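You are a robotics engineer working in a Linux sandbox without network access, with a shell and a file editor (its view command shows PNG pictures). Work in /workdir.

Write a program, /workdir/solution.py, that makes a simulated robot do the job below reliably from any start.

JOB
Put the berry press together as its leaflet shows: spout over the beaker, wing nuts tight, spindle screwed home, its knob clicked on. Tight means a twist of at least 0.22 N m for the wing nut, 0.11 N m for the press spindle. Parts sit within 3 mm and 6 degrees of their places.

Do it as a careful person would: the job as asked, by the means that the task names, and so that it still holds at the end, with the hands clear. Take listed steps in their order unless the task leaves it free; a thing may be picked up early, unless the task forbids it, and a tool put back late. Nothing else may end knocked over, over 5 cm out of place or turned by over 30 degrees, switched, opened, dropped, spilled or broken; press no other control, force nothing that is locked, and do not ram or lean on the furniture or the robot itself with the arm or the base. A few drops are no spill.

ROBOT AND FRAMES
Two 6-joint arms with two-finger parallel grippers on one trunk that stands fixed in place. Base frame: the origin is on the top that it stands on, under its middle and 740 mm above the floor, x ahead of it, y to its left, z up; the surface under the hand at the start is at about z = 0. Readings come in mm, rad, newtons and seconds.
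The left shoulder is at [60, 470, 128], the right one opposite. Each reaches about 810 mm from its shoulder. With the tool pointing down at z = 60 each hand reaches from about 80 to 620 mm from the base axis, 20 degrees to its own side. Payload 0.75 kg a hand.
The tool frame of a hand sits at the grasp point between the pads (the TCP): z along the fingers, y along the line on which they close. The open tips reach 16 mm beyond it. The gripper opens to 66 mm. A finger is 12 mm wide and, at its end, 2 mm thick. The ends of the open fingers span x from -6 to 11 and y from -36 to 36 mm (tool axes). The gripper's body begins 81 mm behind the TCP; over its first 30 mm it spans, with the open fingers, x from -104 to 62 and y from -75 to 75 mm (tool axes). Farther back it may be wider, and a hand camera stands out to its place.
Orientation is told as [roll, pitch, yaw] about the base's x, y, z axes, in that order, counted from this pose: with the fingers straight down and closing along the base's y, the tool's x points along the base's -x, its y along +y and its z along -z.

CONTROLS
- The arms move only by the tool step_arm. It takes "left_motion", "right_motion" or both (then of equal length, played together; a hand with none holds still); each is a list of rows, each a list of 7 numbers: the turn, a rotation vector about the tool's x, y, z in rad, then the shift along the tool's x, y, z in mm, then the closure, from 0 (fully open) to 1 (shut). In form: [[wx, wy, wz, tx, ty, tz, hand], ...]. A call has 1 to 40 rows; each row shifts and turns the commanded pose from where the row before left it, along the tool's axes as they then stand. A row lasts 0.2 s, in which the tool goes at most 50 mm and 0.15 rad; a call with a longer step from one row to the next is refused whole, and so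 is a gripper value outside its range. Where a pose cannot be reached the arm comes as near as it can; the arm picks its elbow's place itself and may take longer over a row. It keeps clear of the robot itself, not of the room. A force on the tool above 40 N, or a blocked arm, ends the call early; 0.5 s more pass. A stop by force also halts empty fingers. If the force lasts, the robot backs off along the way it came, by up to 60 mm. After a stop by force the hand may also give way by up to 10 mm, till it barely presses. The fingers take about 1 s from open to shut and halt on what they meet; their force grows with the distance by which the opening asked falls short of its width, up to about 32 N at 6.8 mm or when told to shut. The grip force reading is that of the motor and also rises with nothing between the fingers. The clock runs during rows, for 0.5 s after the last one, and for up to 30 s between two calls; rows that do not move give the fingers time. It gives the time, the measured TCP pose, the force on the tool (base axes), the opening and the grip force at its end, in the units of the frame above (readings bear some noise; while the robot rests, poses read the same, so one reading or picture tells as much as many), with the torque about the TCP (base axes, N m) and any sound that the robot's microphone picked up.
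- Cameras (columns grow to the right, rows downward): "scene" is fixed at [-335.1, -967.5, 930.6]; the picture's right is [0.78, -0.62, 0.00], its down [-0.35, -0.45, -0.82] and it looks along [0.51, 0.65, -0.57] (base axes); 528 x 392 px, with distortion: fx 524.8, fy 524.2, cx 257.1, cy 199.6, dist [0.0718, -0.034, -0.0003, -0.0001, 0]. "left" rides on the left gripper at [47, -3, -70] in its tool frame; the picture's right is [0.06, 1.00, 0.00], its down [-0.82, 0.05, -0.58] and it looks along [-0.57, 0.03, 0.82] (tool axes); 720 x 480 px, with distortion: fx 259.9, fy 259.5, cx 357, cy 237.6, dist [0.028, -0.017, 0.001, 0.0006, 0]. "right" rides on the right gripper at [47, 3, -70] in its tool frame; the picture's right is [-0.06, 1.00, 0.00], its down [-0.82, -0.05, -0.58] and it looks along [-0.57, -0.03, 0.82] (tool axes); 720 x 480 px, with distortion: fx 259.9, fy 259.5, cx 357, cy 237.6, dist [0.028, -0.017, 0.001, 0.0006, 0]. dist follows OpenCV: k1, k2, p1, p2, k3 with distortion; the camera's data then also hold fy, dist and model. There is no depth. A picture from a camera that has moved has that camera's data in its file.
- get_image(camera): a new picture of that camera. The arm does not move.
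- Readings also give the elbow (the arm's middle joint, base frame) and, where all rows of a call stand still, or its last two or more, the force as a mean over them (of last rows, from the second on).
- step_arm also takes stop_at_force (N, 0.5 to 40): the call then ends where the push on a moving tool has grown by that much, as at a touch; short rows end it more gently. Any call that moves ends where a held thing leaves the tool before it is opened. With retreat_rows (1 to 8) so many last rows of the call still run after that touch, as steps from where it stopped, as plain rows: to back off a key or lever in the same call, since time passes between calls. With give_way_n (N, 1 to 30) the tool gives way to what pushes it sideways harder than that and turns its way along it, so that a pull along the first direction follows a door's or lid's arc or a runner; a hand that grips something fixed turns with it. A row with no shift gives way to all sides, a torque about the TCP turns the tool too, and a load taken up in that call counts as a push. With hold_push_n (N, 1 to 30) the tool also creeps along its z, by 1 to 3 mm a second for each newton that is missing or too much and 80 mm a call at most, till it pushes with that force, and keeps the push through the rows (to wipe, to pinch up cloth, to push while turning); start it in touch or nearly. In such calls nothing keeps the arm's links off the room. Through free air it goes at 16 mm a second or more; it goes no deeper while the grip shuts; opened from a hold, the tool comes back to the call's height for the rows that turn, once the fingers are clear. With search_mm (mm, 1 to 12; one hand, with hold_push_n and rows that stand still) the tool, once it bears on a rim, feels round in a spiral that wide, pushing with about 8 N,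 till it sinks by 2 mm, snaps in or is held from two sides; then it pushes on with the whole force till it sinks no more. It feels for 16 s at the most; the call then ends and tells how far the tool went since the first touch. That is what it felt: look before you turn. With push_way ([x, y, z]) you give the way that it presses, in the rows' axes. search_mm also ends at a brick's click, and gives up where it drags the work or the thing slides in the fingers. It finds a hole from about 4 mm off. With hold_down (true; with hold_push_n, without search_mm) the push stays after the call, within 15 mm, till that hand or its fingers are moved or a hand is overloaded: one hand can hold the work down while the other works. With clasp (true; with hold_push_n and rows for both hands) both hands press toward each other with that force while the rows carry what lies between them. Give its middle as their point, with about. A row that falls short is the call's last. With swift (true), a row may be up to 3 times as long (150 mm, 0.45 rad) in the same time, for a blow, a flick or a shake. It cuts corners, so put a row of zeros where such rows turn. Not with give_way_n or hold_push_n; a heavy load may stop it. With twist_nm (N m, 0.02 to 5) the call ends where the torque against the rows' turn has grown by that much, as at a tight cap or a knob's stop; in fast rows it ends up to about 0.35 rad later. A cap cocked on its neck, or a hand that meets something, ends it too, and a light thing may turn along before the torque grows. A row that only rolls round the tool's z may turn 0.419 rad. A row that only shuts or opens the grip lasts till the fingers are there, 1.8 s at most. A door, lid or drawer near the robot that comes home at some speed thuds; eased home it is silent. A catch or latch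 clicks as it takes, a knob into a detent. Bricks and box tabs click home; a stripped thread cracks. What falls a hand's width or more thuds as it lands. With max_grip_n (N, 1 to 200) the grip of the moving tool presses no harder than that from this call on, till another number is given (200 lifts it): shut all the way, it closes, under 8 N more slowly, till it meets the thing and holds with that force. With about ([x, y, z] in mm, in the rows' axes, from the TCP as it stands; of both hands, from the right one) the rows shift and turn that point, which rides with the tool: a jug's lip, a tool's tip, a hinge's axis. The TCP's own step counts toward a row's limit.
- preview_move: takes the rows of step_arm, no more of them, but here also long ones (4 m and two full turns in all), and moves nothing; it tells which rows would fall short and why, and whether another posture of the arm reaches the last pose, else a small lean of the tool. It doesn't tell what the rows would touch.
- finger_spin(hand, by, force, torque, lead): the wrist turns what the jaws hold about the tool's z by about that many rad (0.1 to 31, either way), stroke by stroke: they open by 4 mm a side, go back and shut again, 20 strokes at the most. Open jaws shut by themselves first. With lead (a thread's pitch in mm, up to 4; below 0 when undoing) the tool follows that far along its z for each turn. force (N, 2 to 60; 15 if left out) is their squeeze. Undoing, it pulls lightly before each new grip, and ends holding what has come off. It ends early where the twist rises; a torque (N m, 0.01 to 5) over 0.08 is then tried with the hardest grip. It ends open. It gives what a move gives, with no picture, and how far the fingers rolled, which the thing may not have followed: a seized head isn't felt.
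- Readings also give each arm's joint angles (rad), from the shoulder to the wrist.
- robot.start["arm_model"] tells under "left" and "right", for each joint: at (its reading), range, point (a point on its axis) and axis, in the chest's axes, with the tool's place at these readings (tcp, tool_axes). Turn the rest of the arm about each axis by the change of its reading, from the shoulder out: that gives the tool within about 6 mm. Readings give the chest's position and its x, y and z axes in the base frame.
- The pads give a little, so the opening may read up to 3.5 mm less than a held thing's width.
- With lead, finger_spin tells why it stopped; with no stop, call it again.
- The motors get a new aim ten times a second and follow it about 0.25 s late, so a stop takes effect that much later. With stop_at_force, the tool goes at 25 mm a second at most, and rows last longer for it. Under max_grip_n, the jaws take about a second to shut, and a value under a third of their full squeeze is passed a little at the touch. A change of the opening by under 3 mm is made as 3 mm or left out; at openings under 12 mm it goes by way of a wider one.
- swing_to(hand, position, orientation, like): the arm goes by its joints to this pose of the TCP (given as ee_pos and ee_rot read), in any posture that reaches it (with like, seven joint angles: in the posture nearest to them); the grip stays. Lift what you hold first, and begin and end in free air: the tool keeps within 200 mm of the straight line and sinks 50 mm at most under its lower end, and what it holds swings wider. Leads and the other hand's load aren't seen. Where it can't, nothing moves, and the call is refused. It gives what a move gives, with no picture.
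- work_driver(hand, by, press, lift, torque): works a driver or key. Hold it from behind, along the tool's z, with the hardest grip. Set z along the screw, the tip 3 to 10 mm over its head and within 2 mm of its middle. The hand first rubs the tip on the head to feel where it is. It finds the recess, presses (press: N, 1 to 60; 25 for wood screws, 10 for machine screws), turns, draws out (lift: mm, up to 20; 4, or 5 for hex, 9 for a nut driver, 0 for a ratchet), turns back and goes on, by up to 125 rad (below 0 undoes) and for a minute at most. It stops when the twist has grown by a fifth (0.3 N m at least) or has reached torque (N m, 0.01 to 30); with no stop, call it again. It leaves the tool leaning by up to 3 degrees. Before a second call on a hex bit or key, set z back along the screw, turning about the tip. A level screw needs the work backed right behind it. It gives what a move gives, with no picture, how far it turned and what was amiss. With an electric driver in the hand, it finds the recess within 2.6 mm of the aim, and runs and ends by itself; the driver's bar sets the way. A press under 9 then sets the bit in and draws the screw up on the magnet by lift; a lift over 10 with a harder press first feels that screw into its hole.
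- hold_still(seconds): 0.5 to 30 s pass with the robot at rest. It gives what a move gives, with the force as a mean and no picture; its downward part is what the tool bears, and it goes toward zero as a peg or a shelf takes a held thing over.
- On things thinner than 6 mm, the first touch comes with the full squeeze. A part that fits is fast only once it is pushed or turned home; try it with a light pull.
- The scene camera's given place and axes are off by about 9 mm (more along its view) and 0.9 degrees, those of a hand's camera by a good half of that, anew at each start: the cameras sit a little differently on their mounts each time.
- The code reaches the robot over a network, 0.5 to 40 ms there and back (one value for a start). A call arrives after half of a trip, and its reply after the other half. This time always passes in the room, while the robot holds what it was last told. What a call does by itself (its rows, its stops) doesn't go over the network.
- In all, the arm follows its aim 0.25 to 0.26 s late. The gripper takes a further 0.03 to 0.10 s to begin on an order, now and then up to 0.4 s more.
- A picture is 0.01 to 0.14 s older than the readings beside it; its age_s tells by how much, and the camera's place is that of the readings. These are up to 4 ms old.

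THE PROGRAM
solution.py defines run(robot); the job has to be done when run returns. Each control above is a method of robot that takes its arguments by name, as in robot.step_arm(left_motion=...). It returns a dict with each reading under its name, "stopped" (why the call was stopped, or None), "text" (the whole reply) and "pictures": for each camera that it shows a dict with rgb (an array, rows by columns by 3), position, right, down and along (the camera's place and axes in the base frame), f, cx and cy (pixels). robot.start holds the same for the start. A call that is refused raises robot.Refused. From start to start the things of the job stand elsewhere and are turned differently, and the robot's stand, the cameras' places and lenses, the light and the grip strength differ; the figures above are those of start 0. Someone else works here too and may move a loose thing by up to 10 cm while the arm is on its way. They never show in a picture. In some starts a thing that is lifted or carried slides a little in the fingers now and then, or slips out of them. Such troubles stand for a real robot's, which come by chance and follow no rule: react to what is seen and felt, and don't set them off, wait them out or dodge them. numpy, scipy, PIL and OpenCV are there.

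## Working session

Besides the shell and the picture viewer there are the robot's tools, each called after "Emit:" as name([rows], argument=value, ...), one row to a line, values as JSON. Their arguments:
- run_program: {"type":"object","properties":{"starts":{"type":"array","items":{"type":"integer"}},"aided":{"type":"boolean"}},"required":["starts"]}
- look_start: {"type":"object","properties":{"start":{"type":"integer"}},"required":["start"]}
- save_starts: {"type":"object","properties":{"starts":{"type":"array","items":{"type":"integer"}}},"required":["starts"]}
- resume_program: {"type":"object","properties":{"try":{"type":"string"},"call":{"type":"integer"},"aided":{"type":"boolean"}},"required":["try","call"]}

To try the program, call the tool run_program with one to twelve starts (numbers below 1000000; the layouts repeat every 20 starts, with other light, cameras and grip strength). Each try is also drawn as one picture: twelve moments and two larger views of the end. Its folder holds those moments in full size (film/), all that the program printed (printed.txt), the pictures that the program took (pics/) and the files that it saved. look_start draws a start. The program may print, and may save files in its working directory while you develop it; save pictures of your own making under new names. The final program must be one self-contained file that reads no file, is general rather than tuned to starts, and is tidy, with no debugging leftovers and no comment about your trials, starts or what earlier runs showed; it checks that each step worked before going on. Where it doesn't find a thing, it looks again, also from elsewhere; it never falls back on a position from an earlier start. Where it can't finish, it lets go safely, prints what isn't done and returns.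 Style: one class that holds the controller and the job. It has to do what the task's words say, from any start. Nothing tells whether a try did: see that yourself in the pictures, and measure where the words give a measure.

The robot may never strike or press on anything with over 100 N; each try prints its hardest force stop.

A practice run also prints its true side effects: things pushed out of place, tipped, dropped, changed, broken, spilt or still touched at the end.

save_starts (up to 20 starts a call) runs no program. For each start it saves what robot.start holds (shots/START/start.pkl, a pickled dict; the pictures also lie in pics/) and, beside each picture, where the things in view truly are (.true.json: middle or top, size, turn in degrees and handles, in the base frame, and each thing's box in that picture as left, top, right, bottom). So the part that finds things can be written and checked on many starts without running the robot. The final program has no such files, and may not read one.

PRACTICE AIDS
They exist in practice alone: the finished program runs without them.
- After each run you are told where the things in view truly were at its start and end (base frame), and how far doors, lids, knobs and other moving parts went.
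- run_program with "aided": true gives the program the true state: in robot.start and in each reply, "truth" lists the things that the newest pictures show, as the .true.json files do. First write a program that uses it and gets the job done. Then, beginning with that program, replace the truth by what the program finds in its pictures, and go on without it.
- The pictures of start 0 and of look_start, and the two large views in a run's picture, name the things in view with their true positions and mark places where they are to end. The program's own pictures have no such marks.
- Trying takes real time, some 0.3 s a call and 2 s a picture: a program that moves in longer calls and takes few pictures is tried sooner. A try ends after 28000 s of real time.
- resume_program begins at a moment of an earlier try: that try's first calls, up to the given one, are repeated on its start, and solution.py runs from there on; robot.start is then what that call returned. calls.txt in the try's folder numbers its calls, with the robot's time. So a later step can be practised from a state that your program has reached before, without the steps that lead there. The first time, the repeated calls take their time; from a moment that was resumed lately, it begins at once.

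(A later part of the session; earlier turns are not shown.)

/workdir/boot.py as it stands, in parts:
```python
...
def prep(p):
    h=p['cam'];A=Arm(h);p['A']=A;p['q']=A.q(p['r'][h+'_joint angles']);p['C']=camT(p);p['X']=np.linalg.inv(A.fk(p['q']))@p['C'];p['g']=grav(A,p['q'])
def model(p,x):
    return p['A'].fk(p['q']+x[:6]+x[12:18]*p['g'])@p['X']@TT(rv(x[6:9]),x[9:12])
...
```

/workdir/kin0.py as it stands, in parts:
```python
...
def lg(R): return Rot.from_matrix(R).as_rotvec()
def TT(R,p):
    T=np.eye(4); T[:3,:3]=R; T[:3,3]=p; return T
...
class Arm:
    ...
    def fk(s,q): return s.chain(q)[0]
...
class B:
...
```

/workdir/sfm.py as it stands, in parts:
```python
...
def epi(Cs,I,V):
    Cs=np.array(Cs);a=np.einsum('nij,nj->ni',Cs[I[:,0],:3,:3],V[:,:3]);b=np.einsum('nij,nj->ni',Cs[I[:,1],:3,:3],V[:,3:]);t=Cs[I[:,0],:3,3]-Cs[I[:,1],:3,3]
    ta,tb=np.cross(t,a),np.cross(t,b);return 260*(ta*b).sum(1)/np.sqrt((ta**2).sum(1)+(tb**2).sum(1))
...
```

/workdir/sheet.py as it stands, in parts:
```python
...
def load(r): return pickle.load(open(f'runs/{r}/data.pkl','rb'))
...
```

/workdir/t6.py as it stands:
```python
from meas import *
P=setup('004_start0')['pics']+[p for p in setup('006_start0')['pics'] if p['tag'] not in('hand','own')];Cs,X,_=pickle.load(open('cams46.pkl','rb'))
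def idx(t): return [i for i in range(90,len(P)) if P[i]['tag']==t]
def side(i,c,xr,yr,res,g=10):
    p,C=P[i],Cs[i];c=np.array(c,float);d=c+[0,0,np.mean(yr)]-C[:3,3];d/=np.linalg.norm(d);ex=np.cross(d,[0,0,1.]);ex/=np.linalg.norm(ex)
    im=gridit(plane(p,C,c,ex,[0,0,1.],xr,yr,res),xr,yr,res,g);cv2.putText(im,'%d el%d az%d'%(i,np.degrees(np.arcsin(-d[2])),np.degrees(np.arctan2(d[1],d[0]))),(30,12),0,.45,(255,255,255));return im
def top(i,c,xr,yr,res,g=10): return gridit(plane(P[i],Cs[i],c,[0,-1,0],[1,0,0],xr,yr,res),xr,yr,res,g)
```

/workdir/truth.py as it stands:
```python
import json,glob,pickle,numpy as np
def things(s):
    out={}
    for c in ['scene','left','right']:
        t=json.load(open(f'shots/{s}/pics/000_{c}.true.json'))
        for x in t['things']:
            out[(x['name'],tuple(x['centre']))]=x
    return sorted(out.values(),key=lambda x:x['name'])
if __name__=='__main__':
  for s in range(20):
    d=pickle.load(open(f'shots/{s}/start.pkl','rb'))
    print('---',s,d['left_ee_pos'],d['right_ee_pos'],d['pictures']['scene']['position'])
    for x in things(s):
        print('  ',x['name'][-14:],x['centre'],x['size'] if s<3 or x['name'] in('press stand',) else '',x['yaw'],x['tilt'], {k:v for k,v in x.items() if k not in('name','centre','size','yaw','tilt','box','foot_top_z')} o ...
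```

View /workdir/v/a.png

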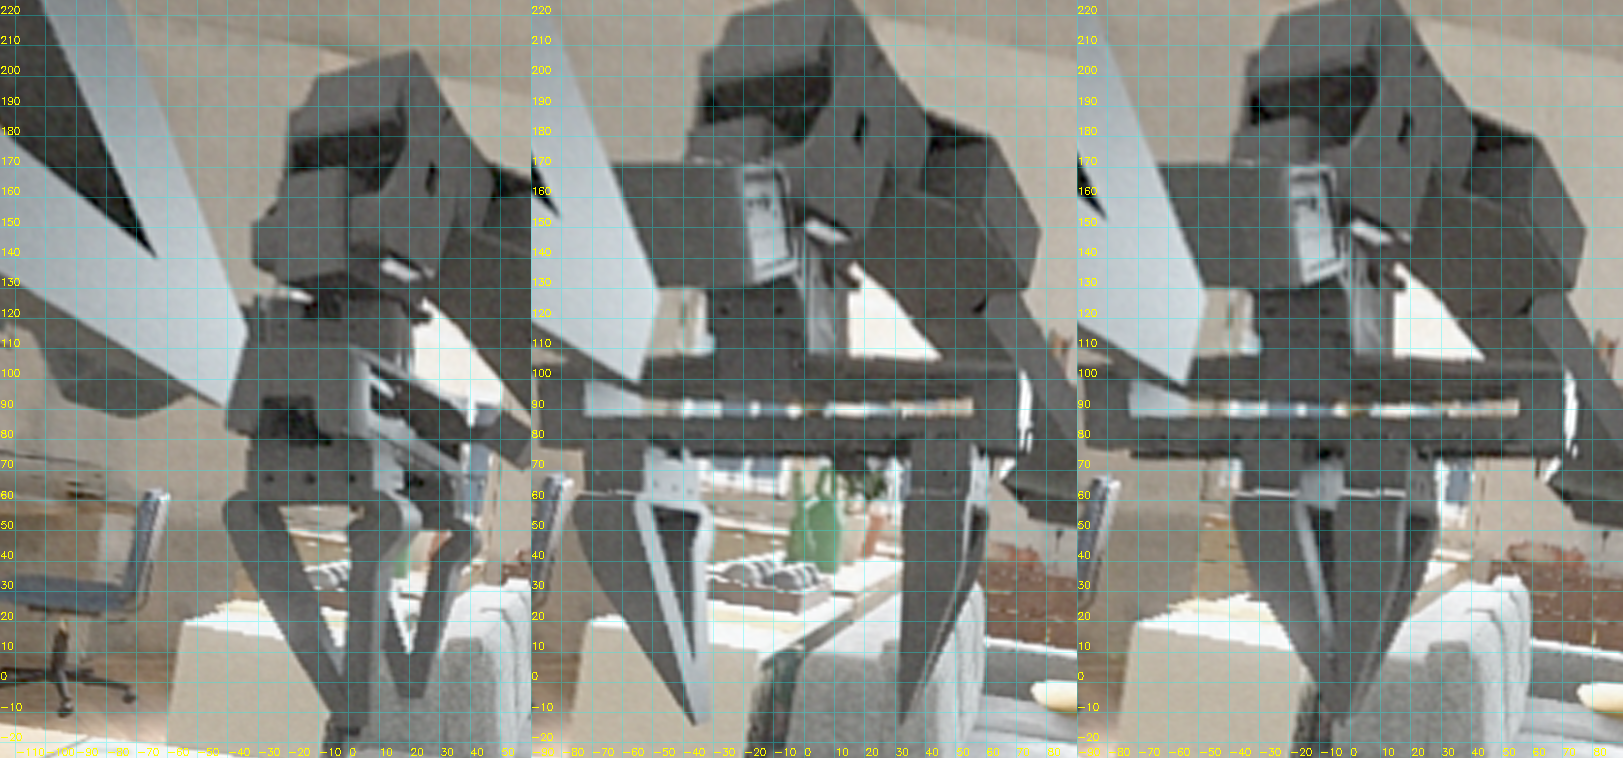

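View /workdir/v/b.png

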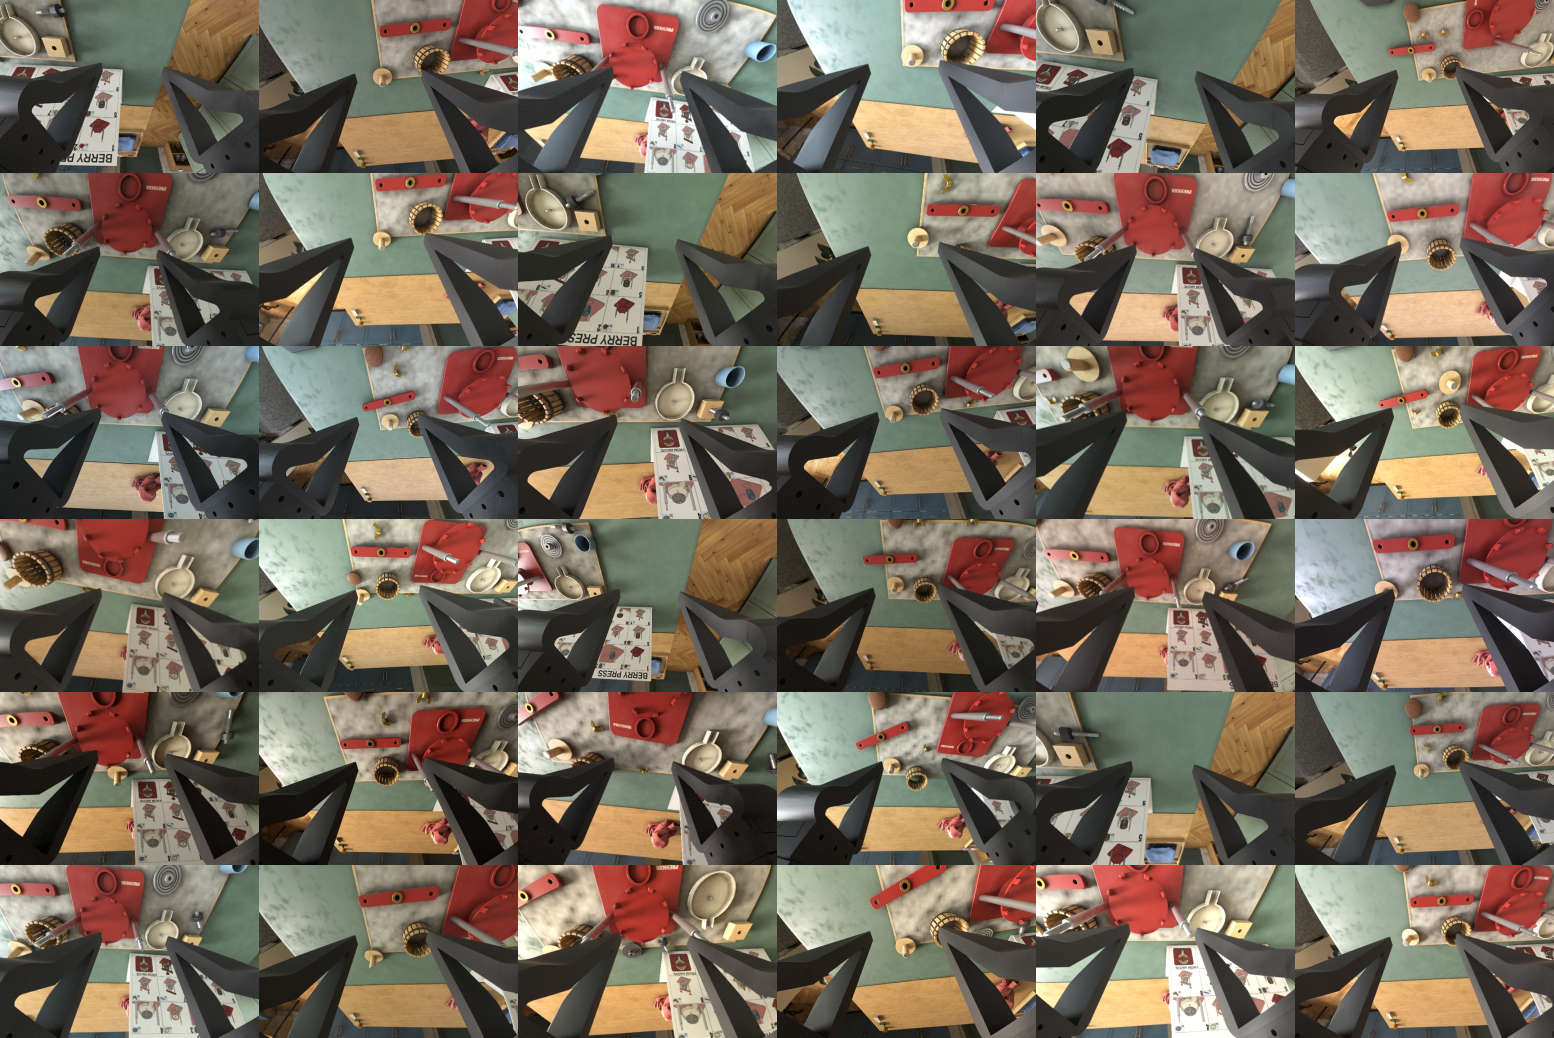

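```bash
cd /workdir; mkdir -p src
cat > src/a_geom.py <<'E'
"""Puts the berry press together as its leaflet shows.

The hand cameras survey the table and calibrate the arms. Each part is found by fitting its
known shape to the edges in the pictures, is picked up, measured in the hand, set in its place
and checked. Lengths are in mm, angles in rad, poses are 4 x 4 matrices in the base frame.
"""
from itertools import combinations, product
from types import SimpleNamespace as Record

import cv2
import numpy as np
from scipy import ndimage
from scipy.optimize import least_squares
from scipy.spatial import ConvexHull
from scipy.spatial.transform import Rotation

DEG = np.pi / 180
X, Y, Z = np.eye(3)
HANDS = ("left", "right")


# ---------------------------------------------------------------- poses

def pose(at=(0, 0, 0), rot=None):
    T = np.eye(4)
    T[:3, 3] = at
    if rot is not None:
        T[:3, :3] = rot
    return T


def turn(vector):
    return cv2.Rodrigues(np.asarray(vector, float))[0]


def turn_vector(rot):
    return Rotation.from_matrix(rot[:3, :3]).as_rotvec()


def inv(T):
    return pose(-T[:3, :3].T @ T[:3, 3], T[:3, :3].T)


def apply(T, points):
    return np.asarray(points, float) @ T[:3, :3].T + T[:3, 3]


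def unit(v):
    return v / (np.linalg.norm(v, axis=-1, keepdims=True) + 1e-12)


def shifted(T, by):
    return pose(T[:3, 3] + by, T[:3, :3])


def turned(T, vector, about):
    rot = turn(vector)
    return pose(about + rot @ (T[:3, 3] - about), rot @ T[:3, :3])


def gap(A, B):
    """Distance and angle between two poses."""
    cos = (np.trace(A[:3, :3].T @ B[:3, :3]) - 1) / 2
    return np.linalg.norm(A[:3, 3] - B[:3, 3]), np.arccos(np.clip(cos, -1, 1))


def angle(a, b):
    return np.arccos(np.clip(unit(a) @ unit(b), -1, 1))


def upright(a, b):
    """The smallest turn that takes direction a to direction b."""
    return unit(np.cross(a, b) + 1e-9 * X) * angle(a, b)


def between(A, B, s):
    return pose(A[:3, 3] + s * (B[:3, 3] - A[:3, 3]), A[:3, :3] @ turn(s * turn_vector(inv(A) @ B)))


def wrap(a, period=2 * np.pi):
    return (a + period / 2) % period - period / 2

E
cat > src/b_solids.py <<'E'

# ---------------------------------------------------------------- solids
# A solid has a signed distance function and edge samples. A sample is a row of: point, tangent,
# the normals of the two faces that meet there, its length, and whether it is a crease. Creases
# show wherever one of their faces does; other samples only where they form the outline.

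def edge_samples(a, b, n1, n2, crease, step):
    a, b = np.asarray(a, float), np.asarray(b, float)
    length = np.linalg.norm(b - a)
    count = int(length / step + 0.77) or 1
    along = (np.arange(count)[:, None] + 0.5) / count
    return np.c_[a + along * (b - a), np.tile(np.r_[unit(b - a), n1, n2, length / count, crease], (count, 1))]


def polygon_distance(corners, u, v):
    nearest, inside = np.full(u.shape, np.inf), np.zeros(u.shape, bool)
    for (ax, ay), (bx, by) in zip(corners, np.roll(corners, -1, 0)):
        if not ax == bx == 0:
            s = np.clip(((u - ax) * (bx - ax) + (v - ay) * (by - ay)) / ((bx - ax) ** 2 + (by - ay) ** 2), 0, 1)
            nearest = np.minimum(nearest, np.hypot(u - ax - s * (bx - ax), v - ay - s * (by - ay)))
        if ay != by:
            inside ^= ((ay > v) != (by > v)) & (u < ax + (v - ay) * (bx - ax) / (by - ay))
    return np.where(inside, -nearest, nearest)


def outward(corners):
    sides = unit(np.roll(corners, -1, 0) - corners)
    return np.c_[sides[:, 1], -sides[:, 0]]


def placed(samples, distance, T):
    moved = samples.copy()
    moved[:, :3] = apply(T, samples[:, :3])
    moved[:, 3:12] = (samples[:, 3:12].reshape(-1, 3) @ T[:3, :3].T).reshape(-1, 9)
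    return Record(samples=moved, distance=distance and (lambda p: distance(apply(inv(T), p))))


def ring_samples(r, z, n1, n2, crease, step):
    count = max(16, int(2 * np.pi * r / step + 0.27))
    a = (np.arange(count) + 0.5) * 2 * np.pi / count
    out = np.c_[np.cos(a), np.sin(a), 0 * a]
    return np.c_[r * out + z * Z, np.cross(Z, out), n1[0] * out + n1[1] * Z, n2[0] * out + n2[1] * Z,
                 np.full(count, 2 * np.pi * r / count), np.full(count, crease)]


def lathe(profile, T=pose(), step=2.5):
    """A body of revolution; the (radius, height) profile runs anticlockwise."""
    profile = np.array(profile, float)
    normals, samples = outward(profile), []
    for i, (r, z) in enumerate(profile):
        (r2, z2), (nr, nz) = profile[(i + 1) % len(profile)], normals[i]
        if r > 0:
            samples.append(ring_samples(r, z, normals[i - 1], normals[i], normals[i - 1] @ normals[i] < 0.85, step))
        if nr > 0.3:
            count = 24 if r < 15 else 48
            half = np.pi / count
            sides = [[nr * np.cos(half), s * nr * np.sin(half), nz] for s in (-1, 1)]
            limb = edge_samples([r, 0, z], [r2, 0, z2], *sides, False, step)
            samples += [placed(limb, None, pose(rot=turn(2 * half * k * Z))).samples for k in range(count)]
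    return placed(np.vstack(samples),
                  lambda p: polygon_distance(profile, np.hypot(p[:, 0], p[:, 1]), p[:, 2]), T)


def prism(outline, low, high, T=pose(), step=2.5):
    """An anticlockwise outline drawn out along z."""
    outline = np.array(outline, float)
    normals, samples = np.c_[outward(outline), np.zeros(len(outline))], []
    for i, (a, b) in enumerate(zip(outline, np.roll(outline, -1, 0))):
        samples += [edge_samples([*a, low], [*b, low], normals[i], -Z, True, step),
                    edge_samples([*a, high], [*b, high], normals[i], Z, True, step),
                    edge_samples([*a, low], [*a, high], normals[i - 1], normals[i],
                                 normals[i - 1] @ normals[i] < 0.75, step)]

    def distance(p):
        d = np.c_[polygon_distance(outline, p[:, 0], p[:, 1]), np.maximum(low - p[:, 2], p[:, 2] - high)]
        return np.linalg.norm(np.maximum(d, 0), axis=1) + np.minimum(d.max(1), 0)

    return placed(np.vstack(samples), distance, T)


def hull(corners):
    """A convex body that hides things and can be hit, but whose edges are not looked for."""
    planes = ConvexHull(corners).equations
    return Record(samples=np.zeros((0, 14)), corners=np.array(corners, float),
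                  distance=lambda p: (p @ planes[:, :3].T + planes[:, 3]).max(1))


def ring(r, z, T=pose(), face=(0, 1), step=2.5):
    """A circle drawn on a surface."""
    return placed(ring_samples(r, z, face, face, True, step), None, T)


def stroke(a, b, face=Z, T=pose(), step=2.5):
    """A line drawn on a surface."""
    return placed(edge_samples(a, b, face, face, True, step), None, T)


def box(x0, x1, y0, y1, z0, z1):
    return hull(list(product((x0, x1), (y0, y1), (z0, z1))))


def rounded(x0, x1, y0, y1, r):
    centres = [(x1 - r, y1 - r), (x0 + r, y1 - r), (x0 + r, y0 + r), (x1 - r, y0 + r)]
    return [(x + r * np.cos(a), y + r * np.sin(a))
            for k, (x, y) in enumerate(centres) for a in (k + np.linspace(0, 1, 6)) * np.pi / 2]


def shape(*solids, cut=None, cell=1.0):
    """Joins solids into one shape, with a distance grid and a cloud of surface points."""
    def distance(p):
        d = np.min([s.distance(p) for s in solids if s.distance], 0)
        return np.maximum(d, -cut.distance(p)) if cut else d

    samples = np.vstack([s.samples for s in solids])
    samples = samples[abs(distance(samples[:, :3])) < 0.45]
    extent = np.vstack([samples[:, :3]] + [s.corners for s in solids if hasattr(s, "corners")])
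    low, high = extent.min(0), extent.max(0)
    origin = low - 6 * cell
    size = np.ceil((high - low) / cell).astype(int) + 13
    nodes = origin + cell * np.indices(size).reshape(3, -1).T
    grid = np.concatenate([distance(part) for part in np.array_split(nodes, len(nodes) // 20000 + 1)])
    near = abs(grid) < 0.6 * cell
    grid = grid.reshape(size).astype(np.float32)
    normals = unit(np.stack([g.ravel()[near] for g in np.gradient(grid)], 1))
    skin = nodes[near] - grid.ravel()[near, None] * normals
    spacing = np.clip(np.linalg.norm(high - low) / 20, 2.5, 8)
    keep = np.unique(np.floor(skin / spacing).astype(int), axis=0, return_index=True)[1]
    return Record(samples=samples, grid=grid, origin=origin, cell=cell, skin=skin[keep], normals=normals[keep],
                  low=low, high=high, middle=(low + high) / 2,
                  radius=np.linalg.norm(extent - (low + high) / 2, axis=1).max())


def distance_to(body, points):
    """Signed distance of points, given in the shape's own frame."""
    at = (points - body.origin) / body.cell
    inside = np.clip(at, 0, np.array(body.grid.shape) - 1)
    d = ndimage.map_coordinates(body.grid, inside.T, order=1)
    beyond = body.cell * np.linalg.norm(at - inside, axis=1)
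    return np.where(beyond > 0, np.hypot(beyond + 5 * body.cell, np.sqrt(np.maximum(d * d - 25 * body.cell ** 2, 0))), d)


def hidden(points, eye, things):
    """Which points have one of the (shape, pose) things between them and the eye."""
    blocked = np.zeros(len(points), bool)
    reach, way = np.linalg.norm(eye - points, axis=1), unit(eye - points)
    for body, T in things:
        to_middle = apply(T, body.middle) - points
        along = (to_middle * way).sum(1)
        half = np.sqrt(np.maximum(body.radius ** 2 - (to_middle ** 2).sum(1) + along ** 2, 0))
        s, end = np.maximum(along - half, 1.2), np.minimum(along + half, reach)
        start, heading = apply(inv(T), points), way @ T[:3, :3]
        active = np.flatnonzero((s < end) & ~blocked)
        for _ in range(60):
            if not len(active):
                break
            d = distance_to(body, start[active] + s[active, None] * heading[active])
            blocked[active[d < -0.35]] = True
            s[active] += np.maximum(d, 1.0) + 0.35
            active = active[(d >= -0.35) & (s[active] < end[active])]
    return blocked

E
```

```text
(no output)
```

```bash
cd /workdir; python3 -c "
from t6 import *
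for h in('left','right'):
  Q=[p for p in P if p['cam']==h]
  for nm,f in(('fk',lambda p:p['X']),('ee',lambda p:np.linalg.inv(pose(p['r'],h))@p['C']),('fk-ee',lambda p:np.linalg.inv(pose(p['r'],h))@p['A'].fk(p['q']))):
    Xs=[f(p) for p in Q];t=np.array([x[:3,3] for x in Xs]);w=np.array([lg(Xs[0][:3,:3].T@x[:3,:3]) for x in Xs]);print(h,nm,t.mean(0),t.std(0),np.degrees(w.std(0)))
  print(np.mean([np.linalg.inv(pose(p['r'],h))@p['C'] for p in Q],0)[:3,:3].T.round(4).tolist())
print(np.array([p['q'] for p in P[:6]])/(2*np.pi/4096))
"
python3 -c "
import pickle
for s in range(0,20,3):
  d=pickle.load(open(f'shots/{s}/start.pkl','rb'));print([(p['f'],p['fy'],p['cx'],p['cy'],p['dist'].tolist()) for k,p in d['pictures'].items() if k=='left'])"
```

```text
left fk [ 47.2   -2.88 -70.84] [0.44 0.32 0.36] [0.05 0.05 0.06]
left ee [ 47.16  -2.86 -70.74] [0.34 0.33 0.2 ] [0.04 0.04 0.03]
left fk-ee [ 0.02 -0.03  0.14] [0.27 0.27 0.34] [0.06 0.06 0.06]
[[0.0607, 0.9982, -0.0001], [-0.8167, 0.0496, -0.5749], [-0.5738, 0.035, 0.8182]]
right fk [ 46.96   3.   -71.07] [0.98 1.19 0.54] [0.05 0.05 0.05]
right ee [ 47.     2.92 -71.01] [0.96 1.15 0.48] [0.04 0.04 0.04]
right fk-ee [ 0.11 -0.07  0.11] [0.27 0.24 0.24] [0.06 0.06 0.06]
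[[-0.0591, 0.9983, 0.0001], [-0.8169, -0.0483, -0.5748], [-0.5738, -0.034, 0.8183]]
[[  941.99     4.56    81.62  -415.26   970.68  -222.95]
 [  665.59  -102.35   229.6   -126.47   629.08    70.41]
 [  730.78   247.72  -469.89  -164.93  1249.04   350.72]
 [  621.26  -271.84   140.94   102.35   824.65   810.96]
 [  377.45    27.38  -140.03   230.77  1061.29   692.97]
 [  305.09  -135.59   255.68   319.43   713.18 -1120.61]]
[(259.9, 259.5, 357.0, 237.6, [0.028, -0.017, 0.001, 0.0006, 0.0])]
[(259.9, 259.5, 357.0, 237.6, [0.028, -0.017, 0.001, 0.0006, 0.0])]
[(259.9, 259.5, 357.0, 237.6, [0.028, -0.017, 0.001, 0.0006, 0.0])]
[(259.9, 259.5, 357.0, 237.6, [0.028, -0.017, 0.001, 0.0006, 0.0])]
[(259.9, 259.5, 357.0, 237.6, [0.028, -0.017, 0.001, 0.0006, 0.0])]
[(259.9, 259.5, 357.0, 237.6, [0.028, -0.017, 0.001, 0.0006, 0.0])]
[(259.9, 259.5, 357.0, 237.6, [0.028, -0.017, 0.001, 0.0006, 0.0])]
```

```bash
cd /workdir; cat > t8.py <<'E'
from sfm import *
D=load('004_start0');P=D['pics']
for p in P: prep(p)
I,V,x0,_=pickle.load(open('sfm.pkl','rb'));k=np.arange(len(I))%4==0;I,V=I[k],V[k]
Xm={}
for h in('left','right'):
    Q=[p for p in P if p['cam']==h];M=np.mean([p['X'] for p in Q],0);U,_,W=np.linalg.svd(M[:3,:3]);Xm[h]=TT(U@W,M[:3,3])
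    A_=np.vstack([np.c_[pose(p['r'],h)[:3,:3],np.eye(3)] for p in Q]);b=np.concatenate([p['C'][:3,3]-pose(p['r'],h)[:3,3] for p in Q]);s=np.linalg.lstsq(A_,b)[0];print(h,s,(A_@s-b).std())
sig=np.tile(np.r_[[.05]*6,[.01]*3,[6]*3,[1e-5]*6],2)
for mode in('given','fk','ee','mix'):
    for p in P:
        prep(p);h=p['cam'];F=np.linalg.inv(p['A'].fk(p['q']))
        if mode=='fk': p['X']=Xm[h]
        if mode=='ee': p['X']=F@pose(p['r'],h)@Xm[h]
        if mode=='mix': p['X']=F@TT((p['C']@np.linalg.inv(Xm[h]))[:3,:3],p['r'][h+'_ee_pos'])@Xm[h]
    def cams(x): return [model(p,x[:18] if p['cam']=='right' else x[18:]) for p in P]
    s=least_squares(lambda x:np.r_[x/sig*.5,epi(cams(x),I,V)],x0*(sig>1e-4),loss='cauchy',f_scale=.5,x_scale=sig,max_nfev=12);print(mode,np.median(abs(s.fun)),s.cost)
E
python3 t8.py
```

```text
left [ 47.23  -2.84 -69.95  -0.09   0.22   0.87] 0.1660851446702138
right [ 47.23   2.84 -69.95   0.71   0.81   1.56] 0.1620257553434623
given 0.20761175960400108 675.5902952931251
fk 0.28951692524962924 793.6189841449263
ee 0.23424391583487186 705.9695453476165
mix 0.20230442961409661 668.7664392709019
```

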